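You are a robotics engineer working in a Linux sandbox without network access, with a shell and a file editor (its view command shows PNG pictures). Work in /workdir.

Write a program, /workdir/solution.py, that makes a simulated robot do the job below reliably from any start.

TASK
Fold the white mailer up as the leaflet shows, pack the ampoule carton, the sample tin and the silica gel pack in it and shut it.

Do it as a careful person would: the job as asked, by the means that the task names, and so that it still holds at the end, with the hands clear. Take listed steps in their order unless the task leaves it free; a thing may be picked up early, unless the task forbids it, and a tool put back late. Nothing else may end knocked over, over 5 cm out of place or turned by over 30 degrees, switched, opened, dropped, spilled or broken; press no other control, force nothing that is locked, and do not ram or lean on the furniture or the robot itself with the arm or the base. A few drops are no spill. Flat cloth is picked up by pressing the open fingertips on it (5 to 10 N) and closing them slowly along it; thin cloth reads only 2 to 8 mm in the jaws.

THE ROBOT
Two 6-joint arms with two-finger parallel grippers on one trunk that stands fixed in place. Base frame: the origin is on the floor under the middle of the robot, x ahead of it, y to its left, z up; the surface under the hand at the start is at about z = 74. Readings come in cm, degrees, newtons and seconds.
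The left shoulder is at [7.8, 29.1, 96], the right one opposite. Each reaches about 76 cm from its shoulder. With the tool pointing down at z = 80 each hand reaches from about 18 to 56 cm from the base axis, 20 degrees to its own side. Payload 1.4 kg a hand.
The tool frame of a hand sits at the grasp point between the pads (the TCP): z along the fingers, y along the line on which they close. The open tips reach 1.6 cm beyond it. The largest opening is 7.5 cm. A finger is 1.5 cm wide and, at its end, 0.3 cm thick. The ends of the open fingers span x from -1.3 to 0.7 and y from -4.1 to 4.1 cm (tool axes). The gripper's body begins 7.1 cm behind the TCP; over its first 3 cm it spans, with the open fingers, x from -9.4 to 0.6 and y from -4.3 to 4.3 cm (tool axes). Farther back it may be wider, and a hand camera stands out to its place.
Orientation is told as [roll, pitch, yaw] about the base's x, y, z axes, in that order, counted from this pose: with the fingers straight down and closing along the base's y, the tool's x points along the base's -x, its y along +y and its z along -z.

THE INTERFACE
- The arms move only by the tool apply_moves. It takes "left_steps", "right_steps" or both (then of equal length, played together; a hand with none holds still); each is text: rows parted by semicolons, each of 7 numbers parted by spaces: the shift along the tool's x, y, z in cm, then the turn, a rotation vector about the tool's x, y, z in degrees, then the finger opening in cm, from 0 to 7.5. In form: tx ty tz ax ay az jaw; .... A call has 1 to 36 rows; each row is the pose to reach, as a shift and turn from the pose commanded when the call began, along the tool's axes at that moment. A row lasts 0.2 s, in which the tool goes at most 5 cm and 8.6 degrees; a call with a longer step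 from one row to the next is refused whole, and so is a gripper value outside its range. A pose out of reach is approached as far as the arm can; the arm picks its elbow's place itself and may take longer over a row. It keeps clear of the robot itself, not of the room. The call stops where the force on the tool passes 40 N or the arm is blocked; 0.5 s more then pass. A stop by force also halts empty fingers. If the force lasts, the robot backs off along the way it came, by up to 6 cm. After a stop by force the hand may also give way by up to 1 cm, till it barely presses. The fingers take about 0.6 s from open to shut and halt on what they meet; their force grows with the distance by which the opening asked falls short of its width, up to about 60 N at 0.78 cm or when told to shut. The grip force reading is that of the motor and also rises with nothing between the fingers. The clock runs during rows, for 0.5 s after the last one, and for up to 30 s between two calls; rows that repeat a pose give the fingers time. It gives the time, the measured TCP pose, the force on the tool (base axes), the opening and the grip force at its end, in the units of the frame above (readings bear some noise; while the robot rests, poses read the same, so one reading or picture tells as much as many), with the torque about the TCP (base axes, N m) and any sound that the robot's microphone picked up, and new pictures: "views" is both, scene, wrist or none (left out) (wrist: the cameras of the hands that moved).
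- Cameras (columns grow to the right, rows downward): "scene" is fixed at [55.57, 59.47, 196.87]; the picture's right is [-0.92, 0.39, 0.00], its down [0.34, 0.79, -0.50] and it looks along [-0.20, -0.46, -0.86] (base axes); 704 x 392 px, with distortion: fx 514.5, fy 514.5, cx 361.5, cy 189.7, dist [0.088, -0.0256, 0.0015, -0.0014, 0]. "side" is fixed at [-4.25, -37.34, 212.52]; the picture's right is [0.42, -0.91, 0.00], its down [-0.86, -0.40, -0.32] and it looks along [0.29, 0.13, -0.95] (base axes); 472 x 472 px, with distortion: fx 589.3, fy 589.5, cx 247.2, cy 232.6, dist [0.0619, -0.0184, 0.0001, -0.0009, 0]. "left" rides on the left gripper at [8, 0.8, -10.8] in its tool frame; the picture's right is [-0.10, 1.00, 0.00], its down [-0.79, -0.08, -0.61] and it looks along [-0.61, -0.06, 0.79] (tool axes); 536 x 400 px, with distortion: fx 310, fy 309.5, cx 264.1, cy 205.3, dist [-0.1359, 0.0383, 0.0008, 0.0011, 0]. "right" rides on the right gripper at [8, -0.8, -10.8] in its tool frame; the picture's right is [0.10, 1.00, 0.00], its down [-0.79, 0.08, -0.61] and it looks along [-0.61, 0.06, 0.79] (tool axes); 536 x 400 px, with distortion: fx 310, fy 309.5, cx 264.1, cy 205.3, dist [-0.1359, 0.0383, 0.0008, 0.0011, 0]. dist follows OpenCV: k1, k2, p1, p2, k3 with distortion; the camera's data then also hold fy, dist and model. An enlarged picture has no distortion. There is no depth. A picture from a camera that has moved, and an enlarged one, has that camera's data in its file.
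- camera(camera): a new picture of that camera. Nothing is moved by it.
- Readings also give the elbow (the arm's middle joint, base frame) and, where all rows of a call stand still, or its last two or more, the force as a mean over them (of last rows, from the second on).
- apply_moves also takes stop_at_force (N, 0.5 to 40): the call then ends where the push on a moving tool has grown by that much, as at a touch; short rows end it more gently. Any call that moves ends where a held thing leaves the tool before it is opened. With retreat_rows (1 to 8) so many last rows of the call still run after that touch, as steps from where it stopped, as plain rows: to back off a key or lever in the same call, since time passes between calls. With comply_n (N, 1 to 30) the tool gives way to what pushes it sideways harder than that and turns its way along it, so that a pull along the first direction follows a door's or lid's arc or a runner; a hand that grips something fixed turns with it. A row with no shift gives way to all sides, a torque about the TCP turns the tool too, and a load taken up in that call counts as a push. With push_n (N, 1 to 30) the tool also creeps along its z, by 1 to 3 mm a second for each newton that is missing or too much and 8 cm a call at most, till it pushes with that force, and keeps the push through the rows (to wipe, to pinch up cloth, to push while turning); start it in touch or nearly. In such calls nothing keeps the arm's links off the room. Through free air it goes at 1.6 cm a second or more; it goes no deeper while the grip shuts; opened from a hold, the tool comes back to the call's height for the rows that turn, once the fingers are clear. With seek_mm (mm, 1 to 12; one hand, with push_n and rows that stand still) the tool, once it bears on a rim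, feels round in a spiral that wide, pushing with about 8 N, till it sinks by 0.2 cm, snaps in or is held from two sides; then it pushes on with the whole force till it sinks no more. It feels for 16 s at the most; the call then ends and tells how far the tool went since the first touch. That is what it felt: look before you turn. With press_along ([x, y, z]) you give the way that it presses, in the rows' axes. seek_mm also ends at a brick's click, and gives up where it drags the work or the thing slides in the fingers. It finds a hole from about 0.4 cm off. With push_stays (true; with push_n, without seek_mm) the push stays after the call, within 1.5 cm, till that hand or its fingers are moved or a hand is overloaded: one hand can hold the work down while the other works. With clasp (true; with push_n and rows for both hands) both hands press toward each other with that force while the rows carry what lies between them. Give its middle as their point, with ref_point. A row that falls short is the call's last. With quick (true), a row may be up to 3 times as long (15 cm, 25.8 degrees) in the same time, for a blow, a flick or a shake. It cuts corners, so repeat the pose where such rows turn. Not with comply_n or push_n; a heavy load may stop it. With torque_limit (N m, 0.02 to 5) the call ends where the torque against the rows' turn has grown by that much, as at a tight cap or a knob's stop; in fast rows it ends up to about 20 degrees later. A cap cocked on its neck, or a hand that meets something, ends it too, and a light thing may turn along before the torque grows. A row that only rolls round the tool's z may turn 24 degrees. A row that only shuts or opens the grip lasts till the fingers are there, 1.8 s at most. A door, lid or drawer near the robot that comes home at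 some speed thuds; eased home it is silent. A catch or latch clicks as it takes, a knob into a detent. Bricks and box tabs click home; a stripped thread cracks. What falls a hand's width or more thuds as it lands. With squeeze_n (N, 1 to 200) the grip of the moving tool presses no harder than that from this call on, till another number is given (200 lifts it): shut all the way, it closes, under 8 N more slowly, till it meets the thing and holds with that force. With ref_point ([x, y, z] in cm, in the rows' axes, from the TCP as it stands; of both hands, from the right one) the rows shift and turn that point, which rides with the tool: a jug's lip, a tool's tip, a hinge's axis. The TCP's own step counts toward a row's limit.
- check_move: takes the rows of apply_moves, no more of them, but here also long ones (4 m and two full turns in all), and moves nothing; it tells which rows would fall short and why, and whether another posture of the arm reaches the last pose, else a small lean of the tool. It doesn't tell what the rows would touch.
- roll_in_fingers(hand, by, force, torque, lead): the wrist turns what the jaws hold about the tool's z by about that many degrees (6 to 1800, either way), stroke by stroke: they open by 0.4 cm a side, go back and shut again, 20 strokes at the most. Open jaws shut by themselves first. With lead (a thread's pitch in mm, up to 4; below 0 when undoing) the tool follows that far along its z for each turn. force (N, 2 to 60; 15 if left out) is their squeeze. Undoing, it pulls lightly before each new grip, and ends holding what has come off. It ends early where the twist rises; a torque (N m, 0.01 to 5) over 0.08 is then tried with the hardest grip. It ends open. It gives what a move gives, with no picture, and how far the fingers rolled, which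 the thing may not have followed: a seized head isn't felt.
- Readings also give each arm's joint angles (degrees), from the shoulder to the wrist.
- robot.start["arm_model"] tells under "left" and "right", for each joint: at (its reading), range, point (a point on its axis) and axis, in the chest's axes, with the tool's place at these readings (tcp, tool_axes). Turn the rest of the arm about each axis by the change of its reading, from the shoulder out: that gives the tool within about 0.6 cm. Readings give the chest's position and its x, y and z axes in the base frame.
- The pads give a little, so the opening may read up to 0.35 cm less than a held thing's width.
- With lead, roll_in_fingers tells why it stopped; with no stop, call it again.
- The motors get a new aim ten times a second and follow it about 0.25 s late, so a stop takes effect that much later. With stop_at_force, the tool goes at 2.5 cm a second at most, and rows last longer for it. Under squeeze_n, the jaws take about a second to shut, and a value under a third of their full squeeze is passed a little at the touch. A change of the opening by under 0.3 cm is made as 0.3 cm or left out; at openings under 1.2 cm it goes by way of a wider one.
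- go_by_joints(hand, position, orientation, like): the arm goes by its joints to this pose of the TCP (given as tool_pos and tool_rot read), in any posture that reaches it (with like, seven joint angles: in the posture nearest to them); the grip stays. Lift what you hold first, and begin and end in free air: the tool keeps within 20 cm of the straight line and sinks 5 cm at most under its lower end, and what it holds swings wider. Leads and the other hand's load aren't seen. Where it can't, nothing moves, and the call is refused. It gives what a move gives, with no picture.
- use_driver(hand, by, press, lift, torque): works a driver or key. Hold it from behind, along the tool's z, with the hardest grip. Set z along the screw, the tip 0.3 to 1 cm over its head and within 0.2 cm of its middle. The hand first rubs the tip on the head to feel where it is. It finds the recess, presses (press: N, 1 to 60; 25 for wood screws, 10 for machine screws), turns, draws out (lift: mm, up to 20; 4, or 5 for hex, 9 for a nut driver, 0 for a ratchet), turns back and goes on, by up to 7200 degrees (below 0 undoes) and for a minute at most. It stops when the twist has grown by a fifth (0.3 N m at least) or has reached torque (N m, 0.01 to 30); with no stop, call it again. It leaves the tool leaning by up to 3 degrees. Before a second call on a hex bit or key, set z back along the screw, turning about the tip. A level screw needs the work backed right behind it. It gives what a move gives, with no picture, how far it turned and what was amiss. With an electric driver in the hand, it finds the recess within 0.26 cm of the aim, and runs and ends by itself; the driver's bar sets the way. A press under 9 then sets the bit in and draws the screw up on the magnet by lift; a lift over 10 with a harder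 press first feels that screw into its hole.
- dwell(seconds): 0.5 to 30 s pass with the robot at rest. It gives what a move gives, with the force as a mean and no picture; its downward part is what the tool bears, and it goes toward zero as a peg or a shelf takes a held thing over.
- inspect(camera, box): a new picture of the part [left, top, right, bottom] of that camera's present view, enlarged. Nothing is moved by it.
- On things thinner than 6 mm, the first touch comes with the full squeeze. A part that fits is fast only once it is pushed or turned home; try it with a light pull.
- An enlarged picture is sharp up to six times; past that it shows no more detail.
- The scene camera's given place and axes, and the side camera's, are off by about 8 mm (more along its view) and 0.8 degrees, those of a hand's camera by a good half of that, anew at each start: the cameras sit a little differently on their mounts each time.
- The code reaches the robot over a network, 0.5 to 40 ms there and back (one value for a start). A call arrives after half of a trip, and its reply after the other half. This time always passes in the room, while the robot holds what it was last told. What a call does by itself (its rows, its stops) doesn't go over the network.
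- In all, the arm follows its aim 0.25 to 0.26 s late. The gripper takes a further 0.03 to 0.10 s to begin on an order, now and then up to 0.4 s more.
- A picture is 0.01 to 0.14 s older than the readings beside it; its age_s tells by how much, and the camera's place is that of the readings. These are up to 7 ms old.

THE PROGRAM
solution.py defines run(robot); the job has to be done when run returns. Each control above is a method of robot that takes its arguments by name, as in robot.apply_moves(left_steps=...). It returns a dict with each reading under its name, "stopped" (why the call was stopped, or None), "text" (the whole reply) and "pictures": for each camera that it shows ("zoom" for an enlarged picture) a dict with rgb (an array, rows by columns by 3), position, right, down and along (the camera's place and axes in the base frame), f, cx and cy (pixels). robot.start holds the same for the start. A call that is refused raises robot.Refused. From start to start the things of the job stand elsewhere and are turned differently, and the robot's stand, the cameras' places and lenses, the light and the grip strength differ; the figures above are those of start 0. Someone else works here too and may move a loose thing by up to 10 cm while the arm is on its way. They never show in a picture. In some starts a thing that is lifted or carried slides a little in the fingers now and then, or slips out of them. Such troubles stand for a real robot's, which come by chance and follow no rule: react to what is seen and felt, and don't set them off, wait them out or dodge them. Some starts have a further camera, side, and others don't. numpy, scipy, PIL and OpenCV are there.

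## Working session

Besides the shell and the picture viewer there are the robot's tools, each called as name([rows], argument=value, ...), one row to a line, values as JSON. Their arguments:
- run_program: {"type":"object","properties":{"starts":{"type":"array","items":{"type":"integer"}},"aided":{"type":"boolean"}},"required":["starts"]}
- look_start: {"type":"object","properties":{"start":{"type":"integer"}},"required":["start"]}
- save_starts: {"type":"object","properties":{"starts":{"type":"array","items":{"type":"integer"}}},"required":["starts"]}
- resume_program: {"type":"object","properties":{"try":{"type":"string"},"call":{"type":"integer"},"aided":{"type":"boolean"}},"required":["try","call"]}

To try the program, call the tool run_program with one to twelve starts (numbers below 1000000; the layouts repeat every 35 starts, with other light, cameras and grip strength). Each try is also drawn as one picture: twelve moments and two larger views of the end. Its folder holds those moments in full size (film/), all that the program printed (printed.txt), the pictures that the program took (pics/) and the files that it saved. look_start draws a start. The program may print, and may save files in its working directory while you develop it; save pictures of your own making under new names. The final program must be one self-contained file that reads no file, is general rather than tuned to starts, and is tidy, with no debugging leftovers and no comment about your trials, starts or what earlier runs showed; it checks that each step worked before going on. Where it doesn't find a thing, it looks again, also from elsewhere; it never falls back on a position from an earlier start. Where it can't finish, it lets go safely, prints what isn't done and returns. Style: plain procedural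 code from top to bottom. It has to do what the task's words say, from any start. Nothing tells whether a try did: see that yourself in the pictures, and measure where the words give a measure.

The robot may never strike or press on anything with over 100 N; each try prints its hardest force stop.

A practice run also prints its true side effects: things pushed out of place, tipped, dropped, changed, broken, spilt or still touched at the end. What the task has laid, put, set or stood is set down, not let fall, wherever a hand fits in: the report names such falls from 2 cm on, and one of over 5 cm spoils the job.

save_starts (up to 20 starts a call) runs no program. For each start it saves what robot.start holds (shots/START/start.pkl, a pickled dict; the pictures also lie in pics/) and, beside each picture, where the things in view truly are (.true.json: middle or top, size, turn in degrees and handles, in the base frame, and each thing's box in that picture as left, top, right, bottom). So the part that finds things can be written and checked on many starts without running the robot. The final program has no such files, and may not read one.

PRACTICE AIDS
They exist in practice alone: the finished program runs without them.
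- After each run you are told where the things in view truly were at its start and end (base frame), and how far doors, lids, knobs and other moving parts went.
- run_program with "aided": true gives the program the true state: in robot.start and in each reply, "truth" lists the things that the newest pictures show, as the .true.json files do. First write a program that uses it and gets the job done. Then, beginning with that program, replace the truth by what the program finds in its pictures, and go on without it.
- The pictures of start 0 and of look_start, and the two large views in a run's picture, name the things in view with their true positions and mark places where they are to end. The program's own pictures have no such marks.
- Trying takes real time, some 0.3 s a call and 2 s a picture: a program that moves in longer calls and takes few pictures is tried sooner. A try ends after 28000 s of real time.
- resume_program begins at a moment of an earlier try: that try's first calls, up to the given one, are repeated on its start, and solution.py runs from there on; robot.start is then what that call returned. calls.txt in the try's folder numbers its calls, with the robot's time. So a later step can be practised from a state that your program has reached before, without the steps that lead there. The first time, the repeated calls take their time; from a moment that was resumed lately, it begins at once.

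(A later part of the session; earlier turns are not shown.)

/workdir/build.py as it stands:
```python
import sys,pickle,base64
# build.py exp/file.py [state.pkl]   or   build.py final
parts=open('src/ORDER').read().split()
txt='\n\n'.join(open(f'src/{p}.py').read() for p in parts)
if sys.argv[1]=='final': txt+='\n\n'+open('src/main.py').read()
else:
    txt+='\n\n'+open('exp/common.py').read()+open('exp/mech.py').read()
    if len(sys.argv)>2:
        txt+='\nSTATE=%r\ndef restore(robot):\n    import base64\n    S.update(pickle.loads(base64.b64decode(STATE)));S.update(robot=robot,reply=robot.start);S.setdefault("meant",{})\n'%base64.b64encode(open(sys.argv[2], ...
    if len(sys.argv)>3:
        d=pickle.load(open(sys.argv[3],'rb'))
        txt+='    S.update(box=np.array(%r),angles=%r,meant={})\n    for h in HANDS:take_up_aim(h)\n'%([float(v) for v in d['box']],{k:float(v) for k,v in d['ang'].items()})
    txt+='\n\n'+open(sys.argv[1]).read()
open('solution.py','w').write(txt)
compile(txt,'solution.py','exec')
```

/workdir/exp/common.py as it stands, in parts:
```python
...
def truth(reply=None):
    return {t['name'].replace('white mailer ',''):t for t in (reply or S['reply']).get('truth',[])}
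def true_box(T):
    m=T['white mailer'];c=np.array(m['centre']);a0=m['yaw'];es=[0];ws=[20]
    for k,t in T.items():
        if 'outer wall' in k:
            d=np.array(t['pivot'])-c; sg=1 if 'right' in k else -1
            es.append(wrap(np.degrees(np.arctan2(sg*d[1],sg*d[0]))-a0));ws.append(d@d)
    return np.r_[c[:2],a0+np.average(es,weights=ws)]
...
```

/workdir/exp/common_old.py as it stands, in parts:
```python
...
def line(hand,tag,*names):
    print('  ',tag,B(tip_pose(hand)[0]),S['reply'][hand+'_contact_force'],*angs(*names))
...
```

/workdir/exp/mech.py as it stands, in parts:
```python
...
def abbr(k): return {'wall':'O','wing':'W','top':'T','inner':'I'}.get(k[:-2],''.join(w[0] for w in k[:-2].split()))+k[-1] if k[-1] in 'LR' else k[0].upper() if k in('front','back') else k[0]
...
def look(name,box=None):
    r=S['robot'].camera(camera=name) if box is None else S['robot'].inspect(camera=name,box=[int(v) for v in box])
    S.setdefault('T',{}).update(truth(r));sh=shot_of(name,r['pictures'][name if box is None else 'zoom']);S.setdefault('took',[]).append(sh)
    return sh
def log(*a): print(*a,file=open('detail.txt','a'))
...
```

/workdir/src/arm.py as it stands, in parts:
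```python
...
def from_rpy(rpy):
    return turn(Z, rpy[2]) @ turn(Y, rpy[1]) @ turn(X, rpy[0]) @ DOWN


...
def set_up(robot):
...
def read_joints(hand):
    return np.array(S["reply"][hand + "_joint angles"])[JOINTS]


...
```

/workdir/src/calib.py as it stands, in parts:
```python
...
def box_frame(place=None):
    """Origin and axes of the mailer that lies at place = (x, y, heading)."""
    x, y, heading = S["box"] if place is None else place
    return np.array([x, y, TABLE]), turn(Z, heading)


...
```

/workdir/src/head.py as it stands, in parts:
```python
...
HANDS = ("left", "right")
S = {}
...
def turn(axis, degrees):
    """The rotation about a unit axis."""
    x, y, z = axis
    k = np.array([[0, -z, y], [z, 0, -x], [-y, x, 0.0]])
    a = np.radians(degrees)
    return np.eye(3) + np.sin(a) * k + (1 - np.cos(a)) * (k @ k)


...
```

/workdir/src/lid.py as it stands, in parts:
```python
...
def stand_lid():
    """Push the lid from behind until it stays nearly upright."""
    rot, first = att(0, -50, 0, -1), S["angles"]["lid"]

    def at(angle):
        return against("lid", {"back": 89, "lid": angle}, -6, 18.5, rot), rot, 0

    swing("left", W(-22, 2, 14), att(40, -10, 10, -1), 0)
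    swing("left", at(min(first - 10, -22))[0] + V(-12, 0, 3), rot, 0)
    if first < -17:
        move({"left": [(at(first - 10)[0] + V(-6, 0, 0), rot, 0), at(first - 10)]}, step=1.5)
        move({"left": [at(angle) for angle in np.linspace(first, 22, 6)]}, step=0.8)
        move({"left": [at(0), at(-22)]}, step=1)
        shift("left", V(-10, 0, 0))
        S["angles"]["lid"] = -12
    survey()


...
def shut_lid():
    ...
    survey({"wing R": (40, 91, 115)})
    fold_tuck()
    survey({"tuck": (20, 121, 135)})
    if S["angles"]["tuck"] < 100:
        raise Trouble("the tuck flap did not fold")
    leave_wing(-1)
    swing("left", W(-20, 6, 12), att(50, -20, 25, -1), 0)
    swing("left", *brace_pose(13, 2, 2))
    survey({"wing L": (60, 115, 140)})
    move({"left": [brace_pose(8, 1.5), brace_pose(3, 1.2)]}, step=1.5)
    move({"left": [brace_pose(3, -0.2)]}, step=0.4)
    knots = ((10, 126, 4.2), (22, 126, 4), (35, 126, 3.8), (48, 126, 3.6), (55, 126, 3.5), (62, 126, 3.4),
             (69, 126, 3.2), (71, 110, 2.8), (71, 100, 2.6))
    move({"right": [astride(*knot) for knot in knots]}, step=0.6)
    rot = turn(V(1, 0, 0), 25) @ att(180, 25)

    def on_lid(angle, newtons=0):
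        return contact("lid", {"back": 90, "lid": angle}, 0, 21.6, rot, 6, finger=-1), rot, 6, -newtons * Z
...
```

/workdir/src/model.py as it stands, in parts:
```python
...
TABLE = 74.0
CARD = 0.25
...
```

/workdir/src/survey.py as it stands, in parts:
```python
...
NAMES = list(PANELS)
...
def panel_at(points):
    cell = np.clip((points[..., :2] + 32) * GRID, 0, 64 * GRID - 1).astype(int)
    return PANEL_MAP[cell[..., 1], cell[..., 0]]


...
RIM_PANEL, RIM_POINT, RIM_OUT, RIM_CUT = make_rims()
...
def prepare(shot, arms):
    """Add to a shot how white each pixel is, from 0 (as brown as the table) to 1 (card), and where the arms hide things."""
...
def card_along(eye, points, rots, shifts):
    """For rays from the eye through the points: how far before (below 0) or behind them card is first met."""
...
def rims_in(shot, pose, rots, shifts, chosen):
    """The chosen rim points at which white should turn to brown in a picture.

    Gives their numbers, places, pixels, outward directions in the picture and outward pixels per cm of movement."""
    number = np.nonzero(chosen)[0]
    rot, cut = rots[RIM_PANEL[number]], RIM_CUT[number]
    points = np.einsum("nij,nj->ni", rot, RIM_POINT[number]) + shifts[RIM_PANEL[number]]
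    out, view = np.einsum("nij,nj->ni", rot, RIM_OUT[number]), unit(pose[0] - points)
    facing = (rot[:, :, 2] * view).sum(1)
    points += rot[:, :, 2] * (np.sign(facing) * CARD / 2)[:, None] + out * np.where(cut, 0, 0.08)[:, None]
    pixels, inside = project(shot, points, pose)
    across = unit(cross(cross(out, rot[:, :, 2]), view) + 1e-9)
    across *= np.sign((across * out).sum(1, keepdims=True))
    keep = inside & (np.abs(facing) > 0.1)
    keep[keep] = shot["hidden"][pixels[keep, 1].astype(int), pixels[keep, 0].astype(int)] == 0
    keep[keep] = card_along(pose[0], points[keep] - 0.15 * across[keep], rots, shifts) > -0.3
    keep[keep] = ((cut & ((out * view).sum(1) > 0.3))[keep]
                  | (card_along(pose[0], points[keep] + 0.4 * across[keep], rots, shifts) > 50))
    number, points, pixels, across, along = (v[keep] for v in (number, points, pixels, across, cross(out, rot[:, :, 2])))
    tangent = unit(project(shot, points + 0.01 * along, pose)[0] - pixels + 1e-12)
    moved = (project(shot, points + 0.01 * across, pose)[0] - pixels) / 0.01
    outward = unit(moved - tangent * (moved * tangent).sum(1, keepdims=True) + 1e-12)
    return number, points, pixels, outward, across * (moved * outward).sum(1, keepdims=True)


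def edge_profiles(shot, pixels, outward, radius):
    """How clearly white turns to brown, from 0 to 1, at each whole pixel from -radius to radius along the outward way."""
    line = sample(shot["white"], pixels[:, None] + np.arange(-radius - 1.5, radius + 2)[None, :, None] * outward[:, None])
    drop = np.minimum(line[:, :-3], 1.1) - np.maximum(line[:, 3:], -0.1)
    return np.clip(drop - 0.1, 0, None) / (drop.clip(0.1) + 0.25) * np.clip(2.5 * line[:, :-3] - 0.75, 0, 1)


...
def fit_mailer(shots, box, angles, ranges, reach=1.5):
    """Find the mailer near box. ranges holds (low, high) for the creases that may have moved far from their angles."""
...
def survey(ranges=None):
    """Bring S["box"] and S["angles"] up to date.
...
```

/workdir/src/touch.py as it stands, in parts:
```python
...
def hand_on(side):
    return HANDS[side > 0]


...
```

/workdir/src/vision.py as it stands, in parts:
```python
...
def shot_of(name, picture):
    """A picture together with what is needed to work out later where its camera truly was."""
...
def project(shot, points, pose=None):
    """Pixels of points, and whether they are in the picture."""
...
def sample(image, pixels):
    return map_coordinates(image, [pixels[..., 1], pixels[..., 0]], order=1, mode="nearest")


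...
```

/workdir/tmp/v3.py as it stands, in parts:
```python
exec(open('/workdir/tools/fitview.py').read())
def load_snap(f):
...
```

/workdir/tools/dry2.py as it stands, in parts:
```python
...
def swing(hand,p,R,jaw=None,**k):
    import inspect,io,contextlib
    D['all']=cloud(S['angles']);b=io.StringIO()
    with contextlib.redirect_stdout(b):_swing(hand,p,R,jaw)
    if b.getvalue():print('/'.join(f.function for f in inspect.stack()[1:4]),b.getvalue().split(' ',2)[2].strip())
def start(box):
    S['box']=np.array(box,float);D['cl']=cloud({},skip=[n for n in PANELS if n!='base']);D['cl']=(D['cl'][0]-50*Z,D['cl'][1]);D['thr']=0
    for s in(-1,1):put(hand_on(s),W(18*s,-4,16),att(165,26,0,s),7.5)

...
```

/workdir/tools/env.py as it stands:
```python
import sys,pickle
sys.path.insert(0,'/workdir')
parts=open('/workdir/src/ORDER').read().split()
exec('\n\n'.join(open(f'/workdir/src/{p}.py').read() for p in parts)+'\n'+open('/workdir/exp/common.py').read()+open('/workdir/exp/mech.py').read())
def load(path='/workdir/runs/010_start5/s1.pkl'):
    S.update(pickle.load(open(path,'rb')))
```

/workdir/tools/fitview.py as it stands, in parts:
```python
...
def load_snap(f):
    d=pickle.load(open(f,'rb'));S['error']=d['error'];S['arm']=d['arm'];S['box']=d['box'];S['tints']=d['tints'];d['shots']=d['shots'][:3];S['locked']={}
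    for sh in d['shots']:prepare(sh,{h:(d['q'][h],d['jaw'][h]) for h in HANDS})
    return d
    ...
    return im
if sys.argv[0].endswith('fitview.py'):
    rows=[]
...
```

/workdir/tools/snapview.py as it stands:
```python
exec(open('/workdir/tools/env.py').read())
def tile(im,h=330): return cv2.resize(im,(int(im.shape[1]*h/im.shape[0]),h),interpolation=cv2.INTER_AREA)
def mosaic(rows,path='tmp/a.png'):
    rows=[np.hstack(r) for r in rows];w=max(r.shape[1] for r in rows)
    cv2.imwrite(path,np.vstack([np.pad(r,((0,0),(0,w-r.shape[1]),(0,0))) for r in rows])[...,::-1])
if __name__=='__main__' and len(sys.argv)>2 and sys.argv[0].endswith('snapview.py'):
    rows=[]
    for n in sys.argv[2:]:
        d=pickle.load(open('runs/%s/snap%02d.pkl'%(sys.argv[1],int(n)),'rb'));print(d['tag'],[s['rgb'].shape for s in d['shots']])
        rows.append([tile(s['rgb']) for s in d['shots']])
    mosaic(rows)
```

View /workdir/tmp/a.png

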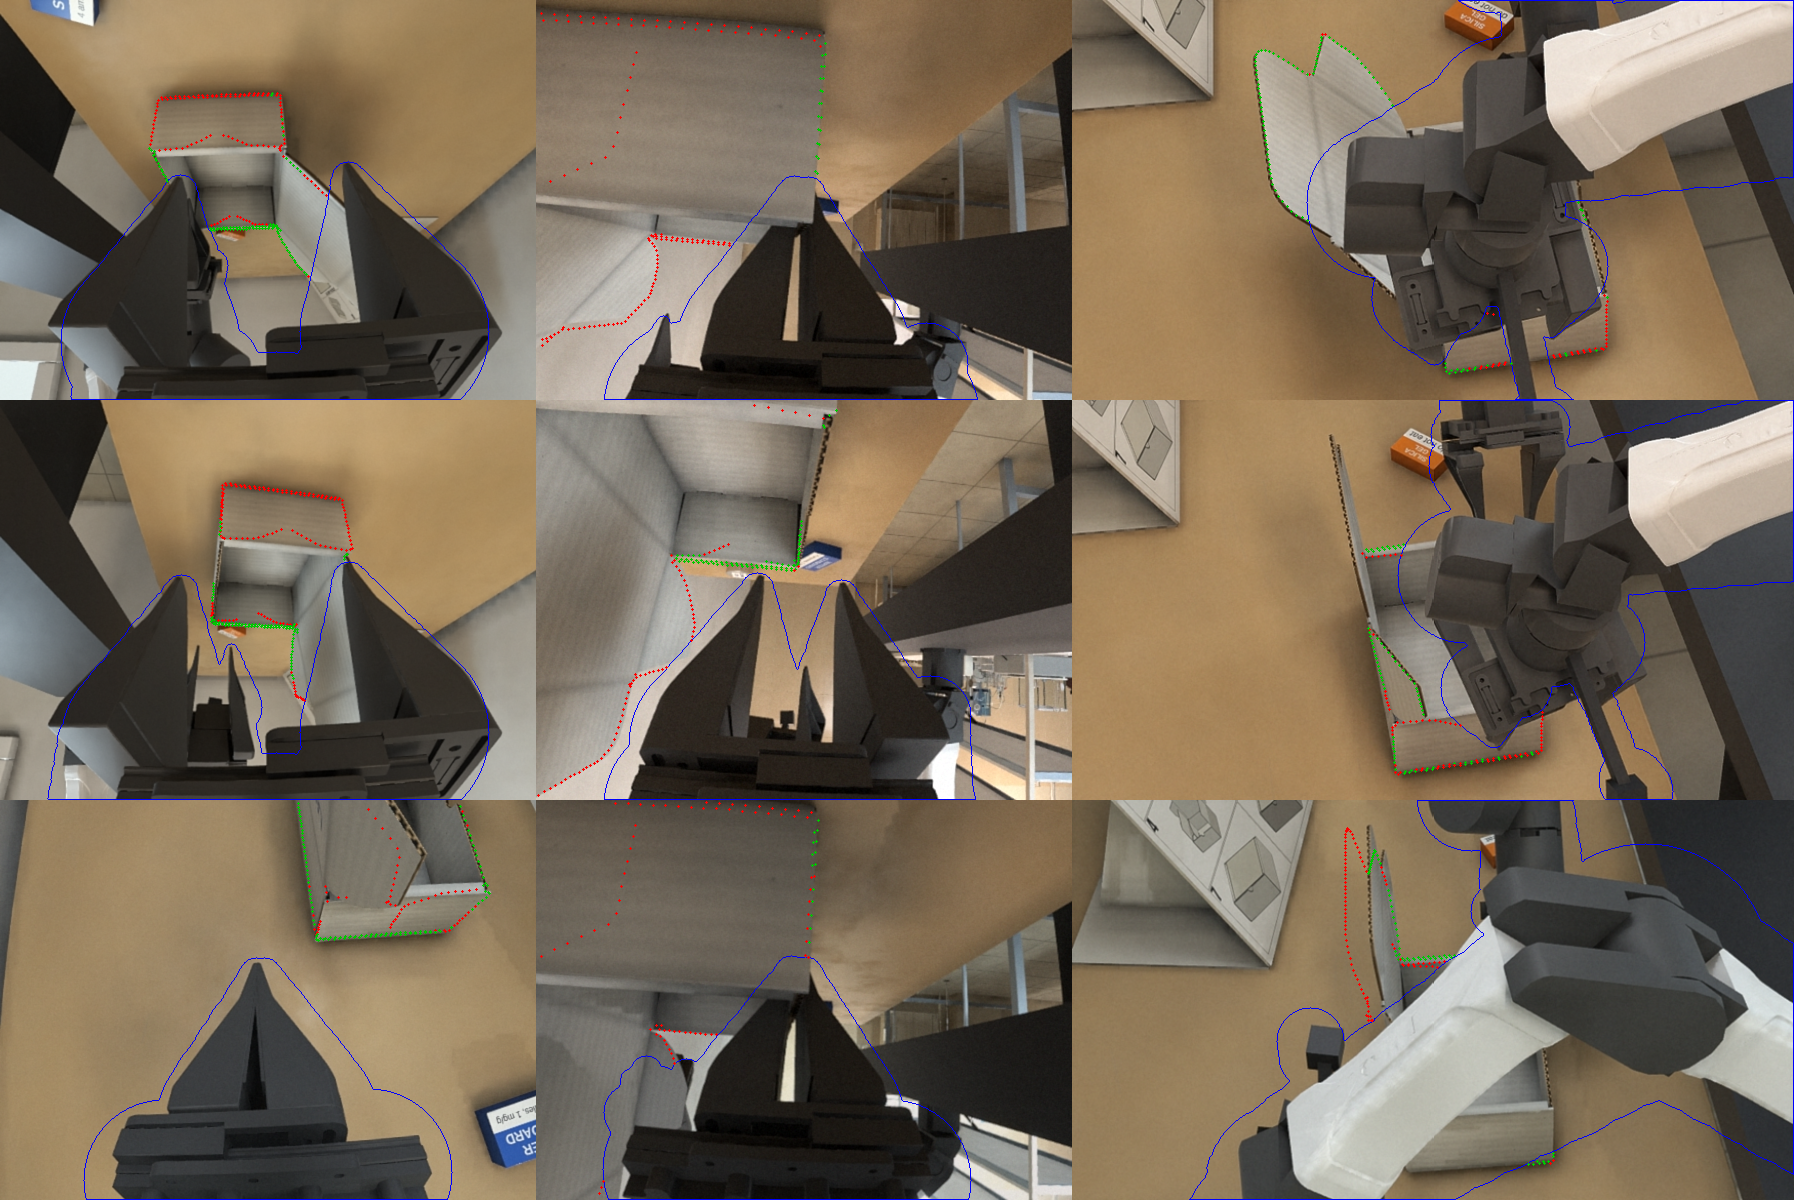

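```bash
cd /workdir && python3 - <<'E'
p='src/survey.py';s=open(p).read()
s=s.replace('''    keep[keep] = card_along(pose[0], points[keep] - 0.15 * across[keep], rots, shifts) > -0.3
    keep[keep] = ((cut & ((out * view).sum(1) > 0.3))[keep]
                  | (card_along(pose[0], points[keep] + 0.4 * across[keep], rots, shifts) > 50))
''','''    keep[keep] = card_along(pose[0], points[keep] - 0.15 * across[keep], rots, shifts) > -0.3
    table_behind = points[:, 2] - TABLE < 35 * view[:, 2]
    keep[keep] = ((cut & ((out * view).sum(1) > 0.3))[keep]
                  | table_behind[keep] & (card_along(pose[0], points[keep] + 0.4 * across[keep], rots, shifts) > 50))
''')
s=s.replace('''    number = np.nonzero(chosen)[0]
    rot, cut''','''    covered = [NAMES.index(name) for name in S["locked"] if "ear" in name]
    number = np.nonzero(chosen & ~np.isin(RIM_PANEL, covered))[0]
    rot, cut''')
s=s.replace("np.clip(2.5 * line[:, :-3] - 0.75, 0, 1)","np.clip(3 * line[:, :-3] - 0.4, 0, 1)")
open(p,'w').write(s)
p='tools/fitview.py';s=open(p).read()
s=s.replace("S['locked']={}","S['locked']={k:d['ang'][k] for c in 'LR' for k in NAMES if k.endswith(' '+c) and k[:4]!='wing' and d['ang']['inner '+c]>90}")
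open(p,'w').write(s)
E
cat > tmp/v4.py <<'E'
exec(open('/workdir/tools/fitview.py').read())
rs=np.random.RandomState(0);E=[];G=[]
for f in sorted(glob.glob(sys.argv[1]+'/snap*.pkl'))[int(sys.argv[2])::int(sys.argv[3])]:
    d=load_snap(f)
    a={**d['olda'],**{k:v[1] for k,v in (d['ranges'] or {}).items()},**S['locked']};rg={k:(v[0],v[2]) for k,v in (d['ranges'] or {}).items() if k not in S['locked']}
    r=fit_mailer(d['shots'],d['box']+rs.uniform(-1,1,3)*(1,1,3),a,rg)
    an=rs.uniform(0,7);g=fit_mailer(d['shots'],d['box']+(4*np.cos(an),4*np.sin(an),rs.uniform(-12,12)),a,{})
    fr=lambda r:(sum(r['found'].values()),sum(r['found'].values())/sum(r['seen'].values()))
    bad={abbr(k):'%d vs %d'%(r['angles'][k],d['ang'][k]) for k in rg if k in d['seen'] and abs(r['angles'][k]-d['ang'][k])>5}
    e=r['box']-d['box'];E.append([*e,fr(r)[1]]);ge=np.abs((g['box']-d['box'])/(1,1,3)).max()
    if ge>1:G.append(fr(g)[1])
    if fr(r)[1]<.55 or bad or np.abs(e/(.35,.45,1.3)).max()>1 or ge>1 and fr(g)[1]>.4:print(f[9:],d['tag'],e.round(1),'%d %.2f'%fr(r),bad,'| wrong %.1f %d %.2f'%(ge,*fr(g)))
E=np.array(E);print(E.mean(0),E.std(0),np.percentile(E[:,3],[0,10,50]),np.percentile(G,[50,90,100]))
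E
(python3 tmp/v4.py 'runs/096_start*' 0 2 > tmp/o1.txt &  python3 tmp/v4.py 'runs/096_start*' 1 2 > tmp/o2.txt; wait; cat tmp/o1.txt tmp/o2.txt)
```

```text
start40/snap34.pkl pinch/hold_tray [0.1 0.3 1.4] 305 0.63 {} | wrong 0.4 285 0.68
start40/snap36.pkl stand_lid/shut_lid [-0.1  0.2 -0.6] 161 0.50 {} | wrong 5.0 47 0.12
start40/snap38.pkl pinch/hold_tray [0.1 0.2 2.1] 280 0.67 {} | wrong 2.5 98 0.24
start40/snap44.pkl shut_lid/shut [-0.1  0.3  0.2] 163 0.75 {'WL': '114 vs 138'} | wrong 2.9 88 0.38
start59/snap39.pkl stand_lid/shut_lid [ 0.1  0.  -0.5] 141 0.42 {} | wrong 3.8 68 0.17
[-0.07  0.17 -0.01  0.79] [0.07 0.08 0.42 0.1 ] [0.42 0.68 0.8 ] [0.17 0.26 0.38]
start28/snap40.pkl shut_lid/shut [-0.2  0.1 -0.8] 233 0.81 {'WL': '115 vs 135'} | wrong 4.8 39 0.11
[-0.07  0.17 -0.    0.8 ] [0.08 0.08 0.36 0.09] [0.61 0.69 0.78] [0.15 0.3  0.35]
```

```bash
cd /workdir && python3 - <<'E'
p='src/lid.py';s=open(p).read()
s=s.replace('S["angles"]["lid"] = -12','S["angles"]["lid"] = -7')
s=s.replace('''    survey({"wing L": (60, 115, 140)})
''','''    S["angles"]["wing L"] = 135
    survey()
''')
open(p,'w').write(s)
E
cat tmp/o.py; ls shots shots/3 shots/3/pics; python3 -c "
import pickle
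for i in range(35):
    d=pickle.load(open('shots/%d/start.pkl'%i,'rb'));p=d['pictures']['scene'];print(i,p['position'],round(p['f']),p['rgb'].shape[:2],'side' in d['pictures'],d['left_tool_pos'],d['right_tool_pos'])
" | head -36; cat shots/3/pics/*scene.true.json | head -c 1500
```

```text
exec(open('/workdir/tools/env.py').read());import json
k=2.2;xs=np.arange(90,5,-1/k);ys=np.arange(60,-60,-1/k)
G=np.stack([*np.meshgrid(xs,ys,indexing='ij'),np.full((len(xs),len(ys)),74.)],-1)
tiles=[]
for s in range(35):
    st=pickle.load(open(f'/workdir/shots/{s}/start.pkl','rb'));S['error']={}
    sh=shot_of('scene',st['pictures']['scene']);px,ins=project(sh,G)
    im=cv2.remap(np.ascontiguousarray(sh['rgb']),px[...,0].astype('f4'),px[...,1].astype('f4'),1)*ins[...,None]
    im=np.ascontiguousarray(im.astype('u1'))
    P=lambda x,y:(int((60-y)*k),int((90-x)*k))
    for p in PANELS.values(): cv2.polylines(im,[np.array([P(40+y,-x) for x,y in p[3]])],True,(0,0,255),1)
    for t in json.load(open(f'/workdir/shots/{s}/pics/000_scene.true.json'))['things']:
        if 'mailer' not in t['name']: cv2.circle(im,P(*t['centre'][:2]),6,(0,255,0),1)
    cv2.putText(im,str(s),(3,14),0,.5,(255,255,0),1);tiles.append(im)
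tiles.append(tiles[0]*0)
cv2.imwrite('/workdir/tmp/m.png',np.vstack([np.hstack(tiles[i:i+6]) for i in range(0,36,6)])[...,::-1])
shots:
0
1
10
11
12
13
14
15
16
17
18
19
2
20
21
22
23
24
25
26
27
28
29
3
30
31
32
33
34
4
5
6
7
8
9

shots/3:
pics
start.pkl

shots/3/pics:
000_left.json
000_left.png
000_left.true.json
000_right.json
000_right.png
000_right.true.json
000_scene.json
000_scene.png
000_scene.true.json
000_side.json
000_side.png
000_side.true.json
0 [ 55.57  59.47 196.87] 514 (392, 704) True [29.7, 15.18, 100.92] [26.55, -6.38, 100.79]
1 [ 71.38 103.97 224.54] 532 (392, 704) True [26.46, 45.65, 97.56] [34.2, -19.74, 95.2]
2 [ 61.33  56.38 155.19] 422 (392, 704) True [32.48, 8.28, 95.17] [32.17, -22.95, 95.17]
3 [  2.49  -0.26 147.96] 252 (392, 704) True [33.84, 20.35, 95.16] [32.33, -8.54, 95.22]
4 [ 56.38 106.4  165.78] 532 (392, 704) True [30.04, 38.79, 99.43] [27.24, 3.13, 95.21]
5 [  9.3   68.89 142.59] 436 (392, 704) True [36.21, 26.69, 95.19] [26.34, -6.63, 98.87]
6 [-32.5  118.74 183.56] 532 (392, 704) True [38.24, 21.97, 95.32] [32.29, -9.02, 95.27]
7 [  3.23   0.73 148.76] 280 (392, 704) True [36.79, 30.05, 95.3] [27.03, -4.58, 95.26]
8 [ 3.0900e+00 -1.0000e-02  1.4856e+02] 254 (392, 704) True [27.41, 44.32, 99.76] [30.84, -12.8, 95.2]
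9 [  2.89   0.78 148.4 ] 305 (392, 704) True [31.43, 24.08, 97.44] [26.88, -5.47, 95.2]
10 [ 59.76  62.7  144.68] 431 (392, 704) True [26.96, 4.9, 95.27] [34.44, -19.09, 95.33]
11 [  1.4   -0.91 147.12] 301 (392, 704) True [32.37, 22.52, 98.21] [27.04, -4.61, 95.16]
12 [ -5.66 115.4  198.34] 532 (392, 704) True [31.17, 12.29, 98.38] [30.51, -13.46, 100.25]
13 [ 49.05  65.77 141.75] 395 (392, 704) True [30.84, 13.1, 95.27] [35.16, -17.98, 95.31]
14 [  2.07   2.17 147.89] 308 (392, 704) True [30.2, 25.33, 95.16] [27.14, -3.83, 95.2]
15 [ 57.71  54.48 176.4 ] 490 (392, 704) True [33.81, 51.25, 95.06] [33.92, -20.19, 95.19]
16 [ 1.8400e+00 -2.0000e-02  1.4739e+02] 263 (392, 704) True [31.6, 23.67, 99.73] [26.94, -5.22, 98.54]
17 [-12.2  127.99 196.67] 532 (392, 704) True [28.23, 27.78, 100.46] [27.29, -0.64, 95.22]
18 [1.9200e+00 1.1000e-01 1.4746e+02] 267 (392, 704) True [35.07, 29.22, 97.5] [27.15, -1.6, 95.37]
19 [ 63.93  69.33 145.99] 450 (392, 704) True [32.99, 21.92, 95.27] [26.79, -6.03, 99.59]
20 [-26.11  42.82 139.64] 532 (392, 704) True [36.12, 16.23, 95.3] [37.31, -19.24, 95.3]
21 [ 75.29  38.97 171.65] 395 (392, 704) True [29.7, 15.18, 99.83] [26.12, -8.01, 100.57]
22 [ 2.4600e+00 -2.0000e-02  1.4793e+02] 308 (392, 704) True [25.6, 9.35, 100.91] [31.28, -11.3, 95.34]
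23 [-22.9   96.01 163.86] 532 (392, 704) True [32.21, 29.03, 100.3] [27.34, -2.3, 95.2]
24 [ 62.51 110.63 209.04] 532 (392, 704) True [33.64, 20.74, 95.28] [26.69, -6.04, 98.4]
25 [ 64.26  30.72 168.36] 423 (392, 704) True [27.27, 2.98, 99.21] [31.42, -29.05, 100.05]
26 [ 47.26  67.5  143.14] 392 (392, 704) True [35.72, 22.82, 95.29] [31.99, -9.55, 95.32]
27 [ 68.    95.7  169.78] 532 (392, 704) True [31.59, 23.85, 101.03] [26.94, -4.93, 95.2]
28 [  6.36  80.39 138.39] 434 (392, 704) True [30.56, 25.13, 98.88] [27.27, -1.87, 95.21]
29 [  1.95   0.29 147.49] 299 (392, 704) True [30.35, 13.83, 100.63] [32.5, -8.29, 95.3]
30 [ 19.11  64.5  151.17] 418 (392, 704) True [35.41, 22.71, 95.31] [32.19, -8.32, 95.34]
31 [  1.84   1.45 147.53] 313 (392, 704) True [33.65, 26.63, 102.87] [27.13, -2.87, 95.25]
32 [ 41.2   91.08 142.49] 413 (392, 704) True [32.09, 27.2, 95.17] [27.44, -0.07, 95.21]
33 [  2.27  -1.2  147.85] 314 (392, 704) True [25.74, 9.12, 100.76] [28.06, -18.02, 100.65]
34 [ 66.05  47.23 156.59] 377 (392, 704) True [32.06, 9.2, 97.48] [29.68, -15.37, 98.49]
{"time_s": 0.0, "things": [{"name": "white mailer", "centre": [40.8, 3.2, 74.1], "size": [18.6, 11.8, 0.3], "yaw": -106.0, "tilt": 0, "foot_top_z": [74.0, 74.3], "box": [312, 179, 377, 223]}, {"name": "ampoule carton", "centre": [58.6, 25.2, 74.8], "size": [7.0, 4.2, 1.7], "yaw": 49.0, "tilt": 0, "foot_top_z": [74.0, 75.7], "box": [276, 156, 294, 164]}, {"name": "white mailer inside", "top": [41.2, 3.1, 74.3], "size": [14.2, 9.1], "yaw": -106.0}, {"name": "sample tin", "centre": [36.6, 25.4, 74.8], "size": [4.6, 4.6, 1.7], "yaw": -91.0, "tilt": 0, "foot_top_z": [74.0, 75.7], "box": [265, 207, 281, 222]}, {"name": "silica gel pack", "centre": [53.1, -31.8, 74.8], "size": [5.0, 3.2, 1.7], "yaw": -75.0, "tilt": 0, "foot_top_z":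 [74.0, 75.7], "box": [437, 156, 456, 170]}, {"name": "white mailer left front ear", "centre": [35.2, 16.8, 74.1], "handles": [[36.2, 18.7, 74.1]], "moves": "turns", "axis": [0.96, -0.27, 0.0], "pivot": [34.3, 14.3, 74.1], "now": -0.0, "shut_open": [90.0, 0.0], "box": [291, 208, 313, 229]}, {"name": "white mailer right front ear", "centre": [29.0, -5.6, 74.1], "handles": [[28.8, -7.7, 74.1]], "moves": "turns", "axis": [-0.96, 0.27, 0.0], "pivot": [29.5, -3.0, 74.1], "now": -0.0, "shut_open": [90.0, 0.0], "box": [366, 223, 387, 244]}, {"name": "white mailer right outer wall", "centre": [37.4, -9.0, 74.1], "moves": "turns", "axis": [-0.96, 0.27, 0.0], "pivot": [38.3, -5.8, 74.1], "now": -0.0, "shut_open": [90.0, 0.0], "box": [370, 190, 398, 228]}, {"name": "
```

```bash
cd /workdir && cat > tools/starts.py <<'E'
exec(open('/workdir/tools/fitview.py').read().split("if sys.argv")[0]);import json
class Fake:
    def __init__(s,st):s.start=st
def load_start(n):
    st=pickle.load(open(f'/workdir/shots/{n}/start.pkl','rb'));S.clear();set_up(Fake(st));T={}
    for c in st['pictures']:
        for t in json.load(open(f'/workdir/shots/{n}/pics/000_{c}.true.json'))['things']:T[t['name'].replace('white mailer ','')]=t
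    return {c:shot_of(c,p) for c,p in st['pictures'].items()},T
E
cat > tmp/s1.py <<'E'
exec(open('/workdir/tools/starts.py').read())
for n in range(0,35,2):
    shots,T=load_start(n);S['box']=true_box(T);S['tints']={c:(0,1) for c in shots};arms={h:(read_joints(h),7.5) for h in HANDS};out=[]
    for c,sh in shots.items():
        prepare(sh,arms);o,a=box_frame();P=np.array([[x,y,CARD] for x in np.arange(-30,30,.7) for y in np.arange(-20,35,.7)]);u,ins=project(sh,P@a.T+o);on=panel_at(P)>=0
        ins&=sample(sh['hidden'].astype('f4'),u)<.1
        im=cv2.GaussianBlur(sh['rgb'].astype('f4'),(0,0),.8)+6;v=sample(sh['white'],u);g=sample(np.log(im[...,1]/im[...,0]),u);r=sample(im[...,0],u)
        if (ins&on).sum()<100:continue
        w=np.median(v[ins&on]);tab=ins&~on&(v<w-.3)
        out.append('%s %.2f %.2f g%.2f %.2f r%d %d'%(c[:2],np.median(v[tab]),w-np.median(v[tab]),np.median(g[tab]),np.median(g[ins&on])-np.median(g[tab]),np.median(r[tab]),np.median(r[ins&on])))
    print(n,' | '.join(out))
E
python3 tmp/s1.py
```

```text
0 sc -0.52 0.41 g-0.20 0.15 r175 202 | ri -0.57 0.44 g-0.22 0.16 r162 185 | le -0.45 0.42 g-0.14 0.15 r161 174 | si -0.50 0.41 g-0.17 0.15 r167 188
2 sc -0.51 0.40 g-0.20 0.14 r175 197 | ri -0.47 0.40 g-0.18 0.15 r195 222 | le -0.54 0.41 g-0.21 0.15 r173 202 | si -0.44 0.41 g-0.17 0.15 r168 189
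4 sc -0.39 0.43 g-0.07 0.16 r169 187 | ri -0.61 0.45 g-0.22 0.16 r170 185 | le -0.55 0.46 g-0.17 0.16 r176 193 | si -0.59 0.44 g-0.20 0.16 r187 197
6 sc -0.45 0.43 g-0.17 0.16 r167 198 | ri -0.43 0.43 g-0.15 0.16 r154 166 | le -0.35 0.43 g-0.10 0.16 r147 167 | si -0.40 0.38 g-0.16 0.15 r173 189
8 sc -0.34 0.38 g-0.09 0.14 r182 204 | ri -0.42 0.40 g-0.14 0.15 r161 188 | le -0.45 0.39 g-0.15 0.15 r165 192 | si -0.34 0.36 g-0.10 0.14 r174 197
10 sc -0.57 0.43 g-0.21 0.15 r178 191 | ri -0.56 0.42 g-0.18 0.15 r182 202 | le -0.51 0.42 g-0.17 0.15 r196 198 | si -0.47 0.40 g-0.14 0.14 r182 204
12 sc -0.62 0.44 g-0.25 0.17 r165 170 | ri -0.55 0.42 g-0.20 0.16 r140 148 | le -0.65 0.43 g-0.27 0.16 r178 170 | si -0.54 0.41 g-0.22 0.16 r146 157
14 sc -0.57 0.42 g-0.20 0.15 r211 231 | ri -0.53 0.42 g-0.18 0.15 r168 189 | le -0.58 0.43 g-0.21 0.16 r205 221 | si -0.45 0.38 g-0.15 0.15 r214 232
16 sc -0.64 0.41 g-0.25 0.15 r209 212 | ri -0.64 0.42 g-0.25 0.15 r158 169 | le -0.57 0.43 g-0.20 0.15 r183 204 | si -0.60 0.38 g-0.23 0.14 r194 200
18 sc -0.57 0.42 g-0.22 0.15 r170 204 | ri -0.51 0.42 g-0.18 0.16 r182 206 | le -0.49 0.42 g-0.16 0.16 r163 193 | si -0.49 0.40 g-0.18 0.15 r157 179
20 sc -0.49 0.43 g-0.18 0.16 r188 188 | ri -0.43 0.41 g-0.15 0.15 r162 190 | le -0.50 0.42 g-0.18 0.15 r168 182 | si -0.44 0.40 g-0.18 0.15 r177 176
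22 sc -0.60 0.42 g-0.21 0.15 r191 220 | ri -0.56 0.41 g-0.20 0.15 r196 225 | le -0.59 0.42 g-0.22 0.15 r192 224 | si -0.52 0.38 g-0.19 0.15 r212 234
24 sc -0.45 0.41 g-0.14 0.15 r140 160 | ri -0.48 0.41 g-0.16 0.15 r154 177 | le -0.54 0.44 g-0.19 0.16 r218 241 | si -0.49 0.42 g-0.17 0.15 r170 197
26 sc -0.56 0.42 g-0.21 0.15 r170 195 | ri -0.59 0.42 g-0.22 0.15 r175 191 | le -0.62 0.43 g-0.25 0.15 r204 228 | si -0.56 0.40 g-0.21 0.15 r202 228
28 sc -0.52 0.43 g-0.20 0.16 r158 169 | ri -0.50 0.43 g-0.19 0.16 r147 163 | le -0.51 0.43 g-0.20 0.16 r167 182 | si -0.54 0.40 g-0.21 0.15 r154 169
30 sc -0.63 0.44 g-0.23 0.17 r148 166 | ri -0.61 0.44 g-0.21 0.17 r142 161 | le -0.61 0.44 g-0.22 0.17 r150 163 | si -0.53 0.43 g-0.17 0.17 r139 154
32 sc -0.57 0.42 g-0.20 0.15 r149 172 | ri -0.48 0.43 g-0.15 0.15 r178 203 | le -0.56 0.42 g-0.20 0.15 r187 217 | si -0.54 0.39 g-0.20 0.16 r140 159
34 sc -0.33 0.39 g-0.09 0.15 r166 175 | ri -0.44 0.42 g-0.16 0.16 r159 169 | le -0.41 0.41 g-0.16 0.16 r183 200 | si -0.37 0.40 g-0.12 0.15 r143 153
```

```bash
cd /workdir && python3 tmp/o.py && python3 -c "
import cv2;print(cv2.imread('/workdir/tmp/m.png').shape)"
```

```text
(1122, 1584, 3)
```

View /workdir/tmp/m.png

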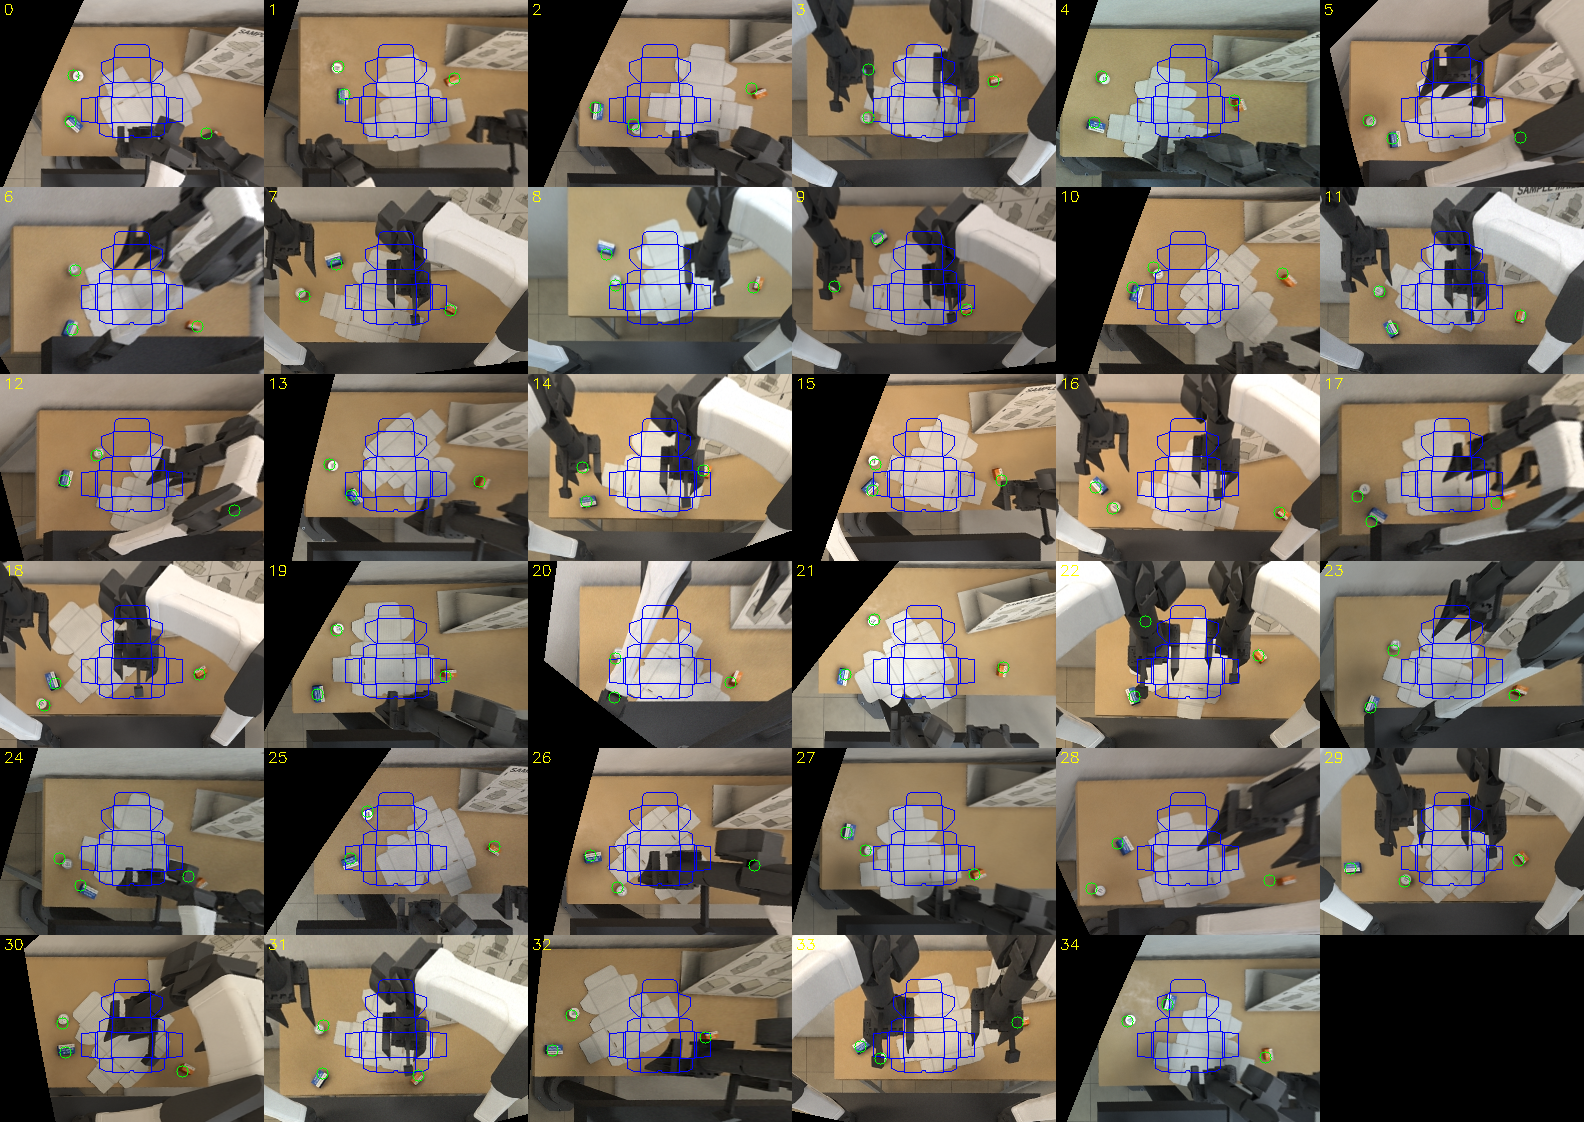

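```bash
cd /workdir && cat tmp/d5.py tools/dry2.py; cat > exp/n1.py <<'E'
VIEWS=[((27,28,100),(0,10,0),7.5),((36,30,100),(0,-18,5),0),((34,17,97),(5,-12,-35),7.5),((38,20,92),(22,-5,-75),7.5)]
def run(robot):
    set_up(robot);shots=[];T=truth();S['T']=dict(T)
    arms=lambda:{h:(read_joints(h),S['reply'][h+'_width']) for h in HANDS}
    def take(c,box=None):
        sh=look(c,box);sh['arms']=arms();shots.append(sh)
    for c,p in robot.start['pictures'].items():
        if c!='side':sh=shot_of(c,p);sh['arms']=arms();shots.append(sh)
    def go(side,v):
        (x,y,z),(r,p,w),j=v;swing(hand_on(side),[x,-side*y,z],from_rpy([-side*r,p,-side*w]),j)
    for side in(-1,1):go(side,VIEWS[0])
    take('scene')
    for side in(-1,1):
        for v in VIEWS:go(side,v);take(hand_on(side))
        go(side,VIEWS[0])
    S['scene']=shots[3];u=project(S['scene'],np.array([[x,y,74.] for x in(15,75) for y in(-45,45)]))[0]
    take('scene',[*np.clip(u.min(0),0,None),*np.minimum(u.max(0),(704,392))])
    for n in('ampoule carton','sample tin','silica gel pack'):
        if n not in S['T']:continue
        c=np.array(S['T'][n]['centre']);h=HANDS[int(n[1]=='i')];b=S['arm'][h]['points'][0];d=(c-b)[:2];r=np.linalg.norm(d);d/=r
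        try:swing(h,np.r_[c[:2]+d*(min(r+2,52)-r),86],turn(Z,np.degrees(np.arctan2(d[1],d[0])))@from_rpy([0,-np.interp(r,[42,60],[0,25]),0]),7.5);take(h)
        except Trouble as e:print(n,e)
    pickle.dump(dict(shots=shots,T=S['T'],arm=S['arm']),open('startup.pkl','wb'))
E
python3 build.py exp/n1.py
```

```text
exec(open('/workdir/tools/dry2.py').read())
start([38.3,0,-85.5]);D['thr']=-9;fold_walls();S['box']=np.array([40,-.7,-99.]);fold_all_ears();fold_sides();shut()
exec(open('/workdir/tools/dry.py').read())
class Rep(dict):
    def __missing__(s,k): return .6 if 'width' in k else 0
S['reply']=Rep();S.update(clicks=0,seated={},angles=dict.fromkeys(PANELS,0.))
def survey(ranges=None): S['angles'].update({k:v[1] for k,v in (ranges or {}).items()})
_swing=swing
def swing(hand,p,R,jaw=None,**k):
    import inspect,io,contextlib
    D['all']=cloud(S['angles']);b=io.StringIO()
    with contextlib.redirect_stdout(b):_swing(hand,p,R,jaw)
    if b.getvalue():print('/'.join(f.function for f in inspect.stack()[1:4]),b.getvalue().split(' ',2)[2].strip())
def start(box):
    S['box']=np.array(box,float);D['cl']=cloud({},skip=[n for n in PANELS if n!='base']);D['cl']=(D['cl'][0]-50*Z,D['cl'][1]);D['thr']=0
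    for s in(-1,1):put(hand_on(s),W(18*s,-4,16),att(165,26,0,s),7.5)

def gap():
    b=[arm_balls(h,ik(h,*D['pose'][h][:2])[0],D['pose'][h][2]) for h in HANDS]
    return (np.linalg.norm(b[0][:,None,:3]-b[1][:,:3],axis=2)-b[0][:,None,3]-b[1][:,3]).min()
def _wrap(f):
    def g(*a,**k):
        import inspect
        f(*a,**k);d=gap()
        if d<D.get('gap',0):print('   ARMS %.1f'%d,[(x.function,x.lineno) for x in inspect.stack()[1:3]])
    return g
move=_wrap(move);swing=_wrap(swing)
def until(done,step,ranges,what,tries=3): step();take_stock(ranges)
```

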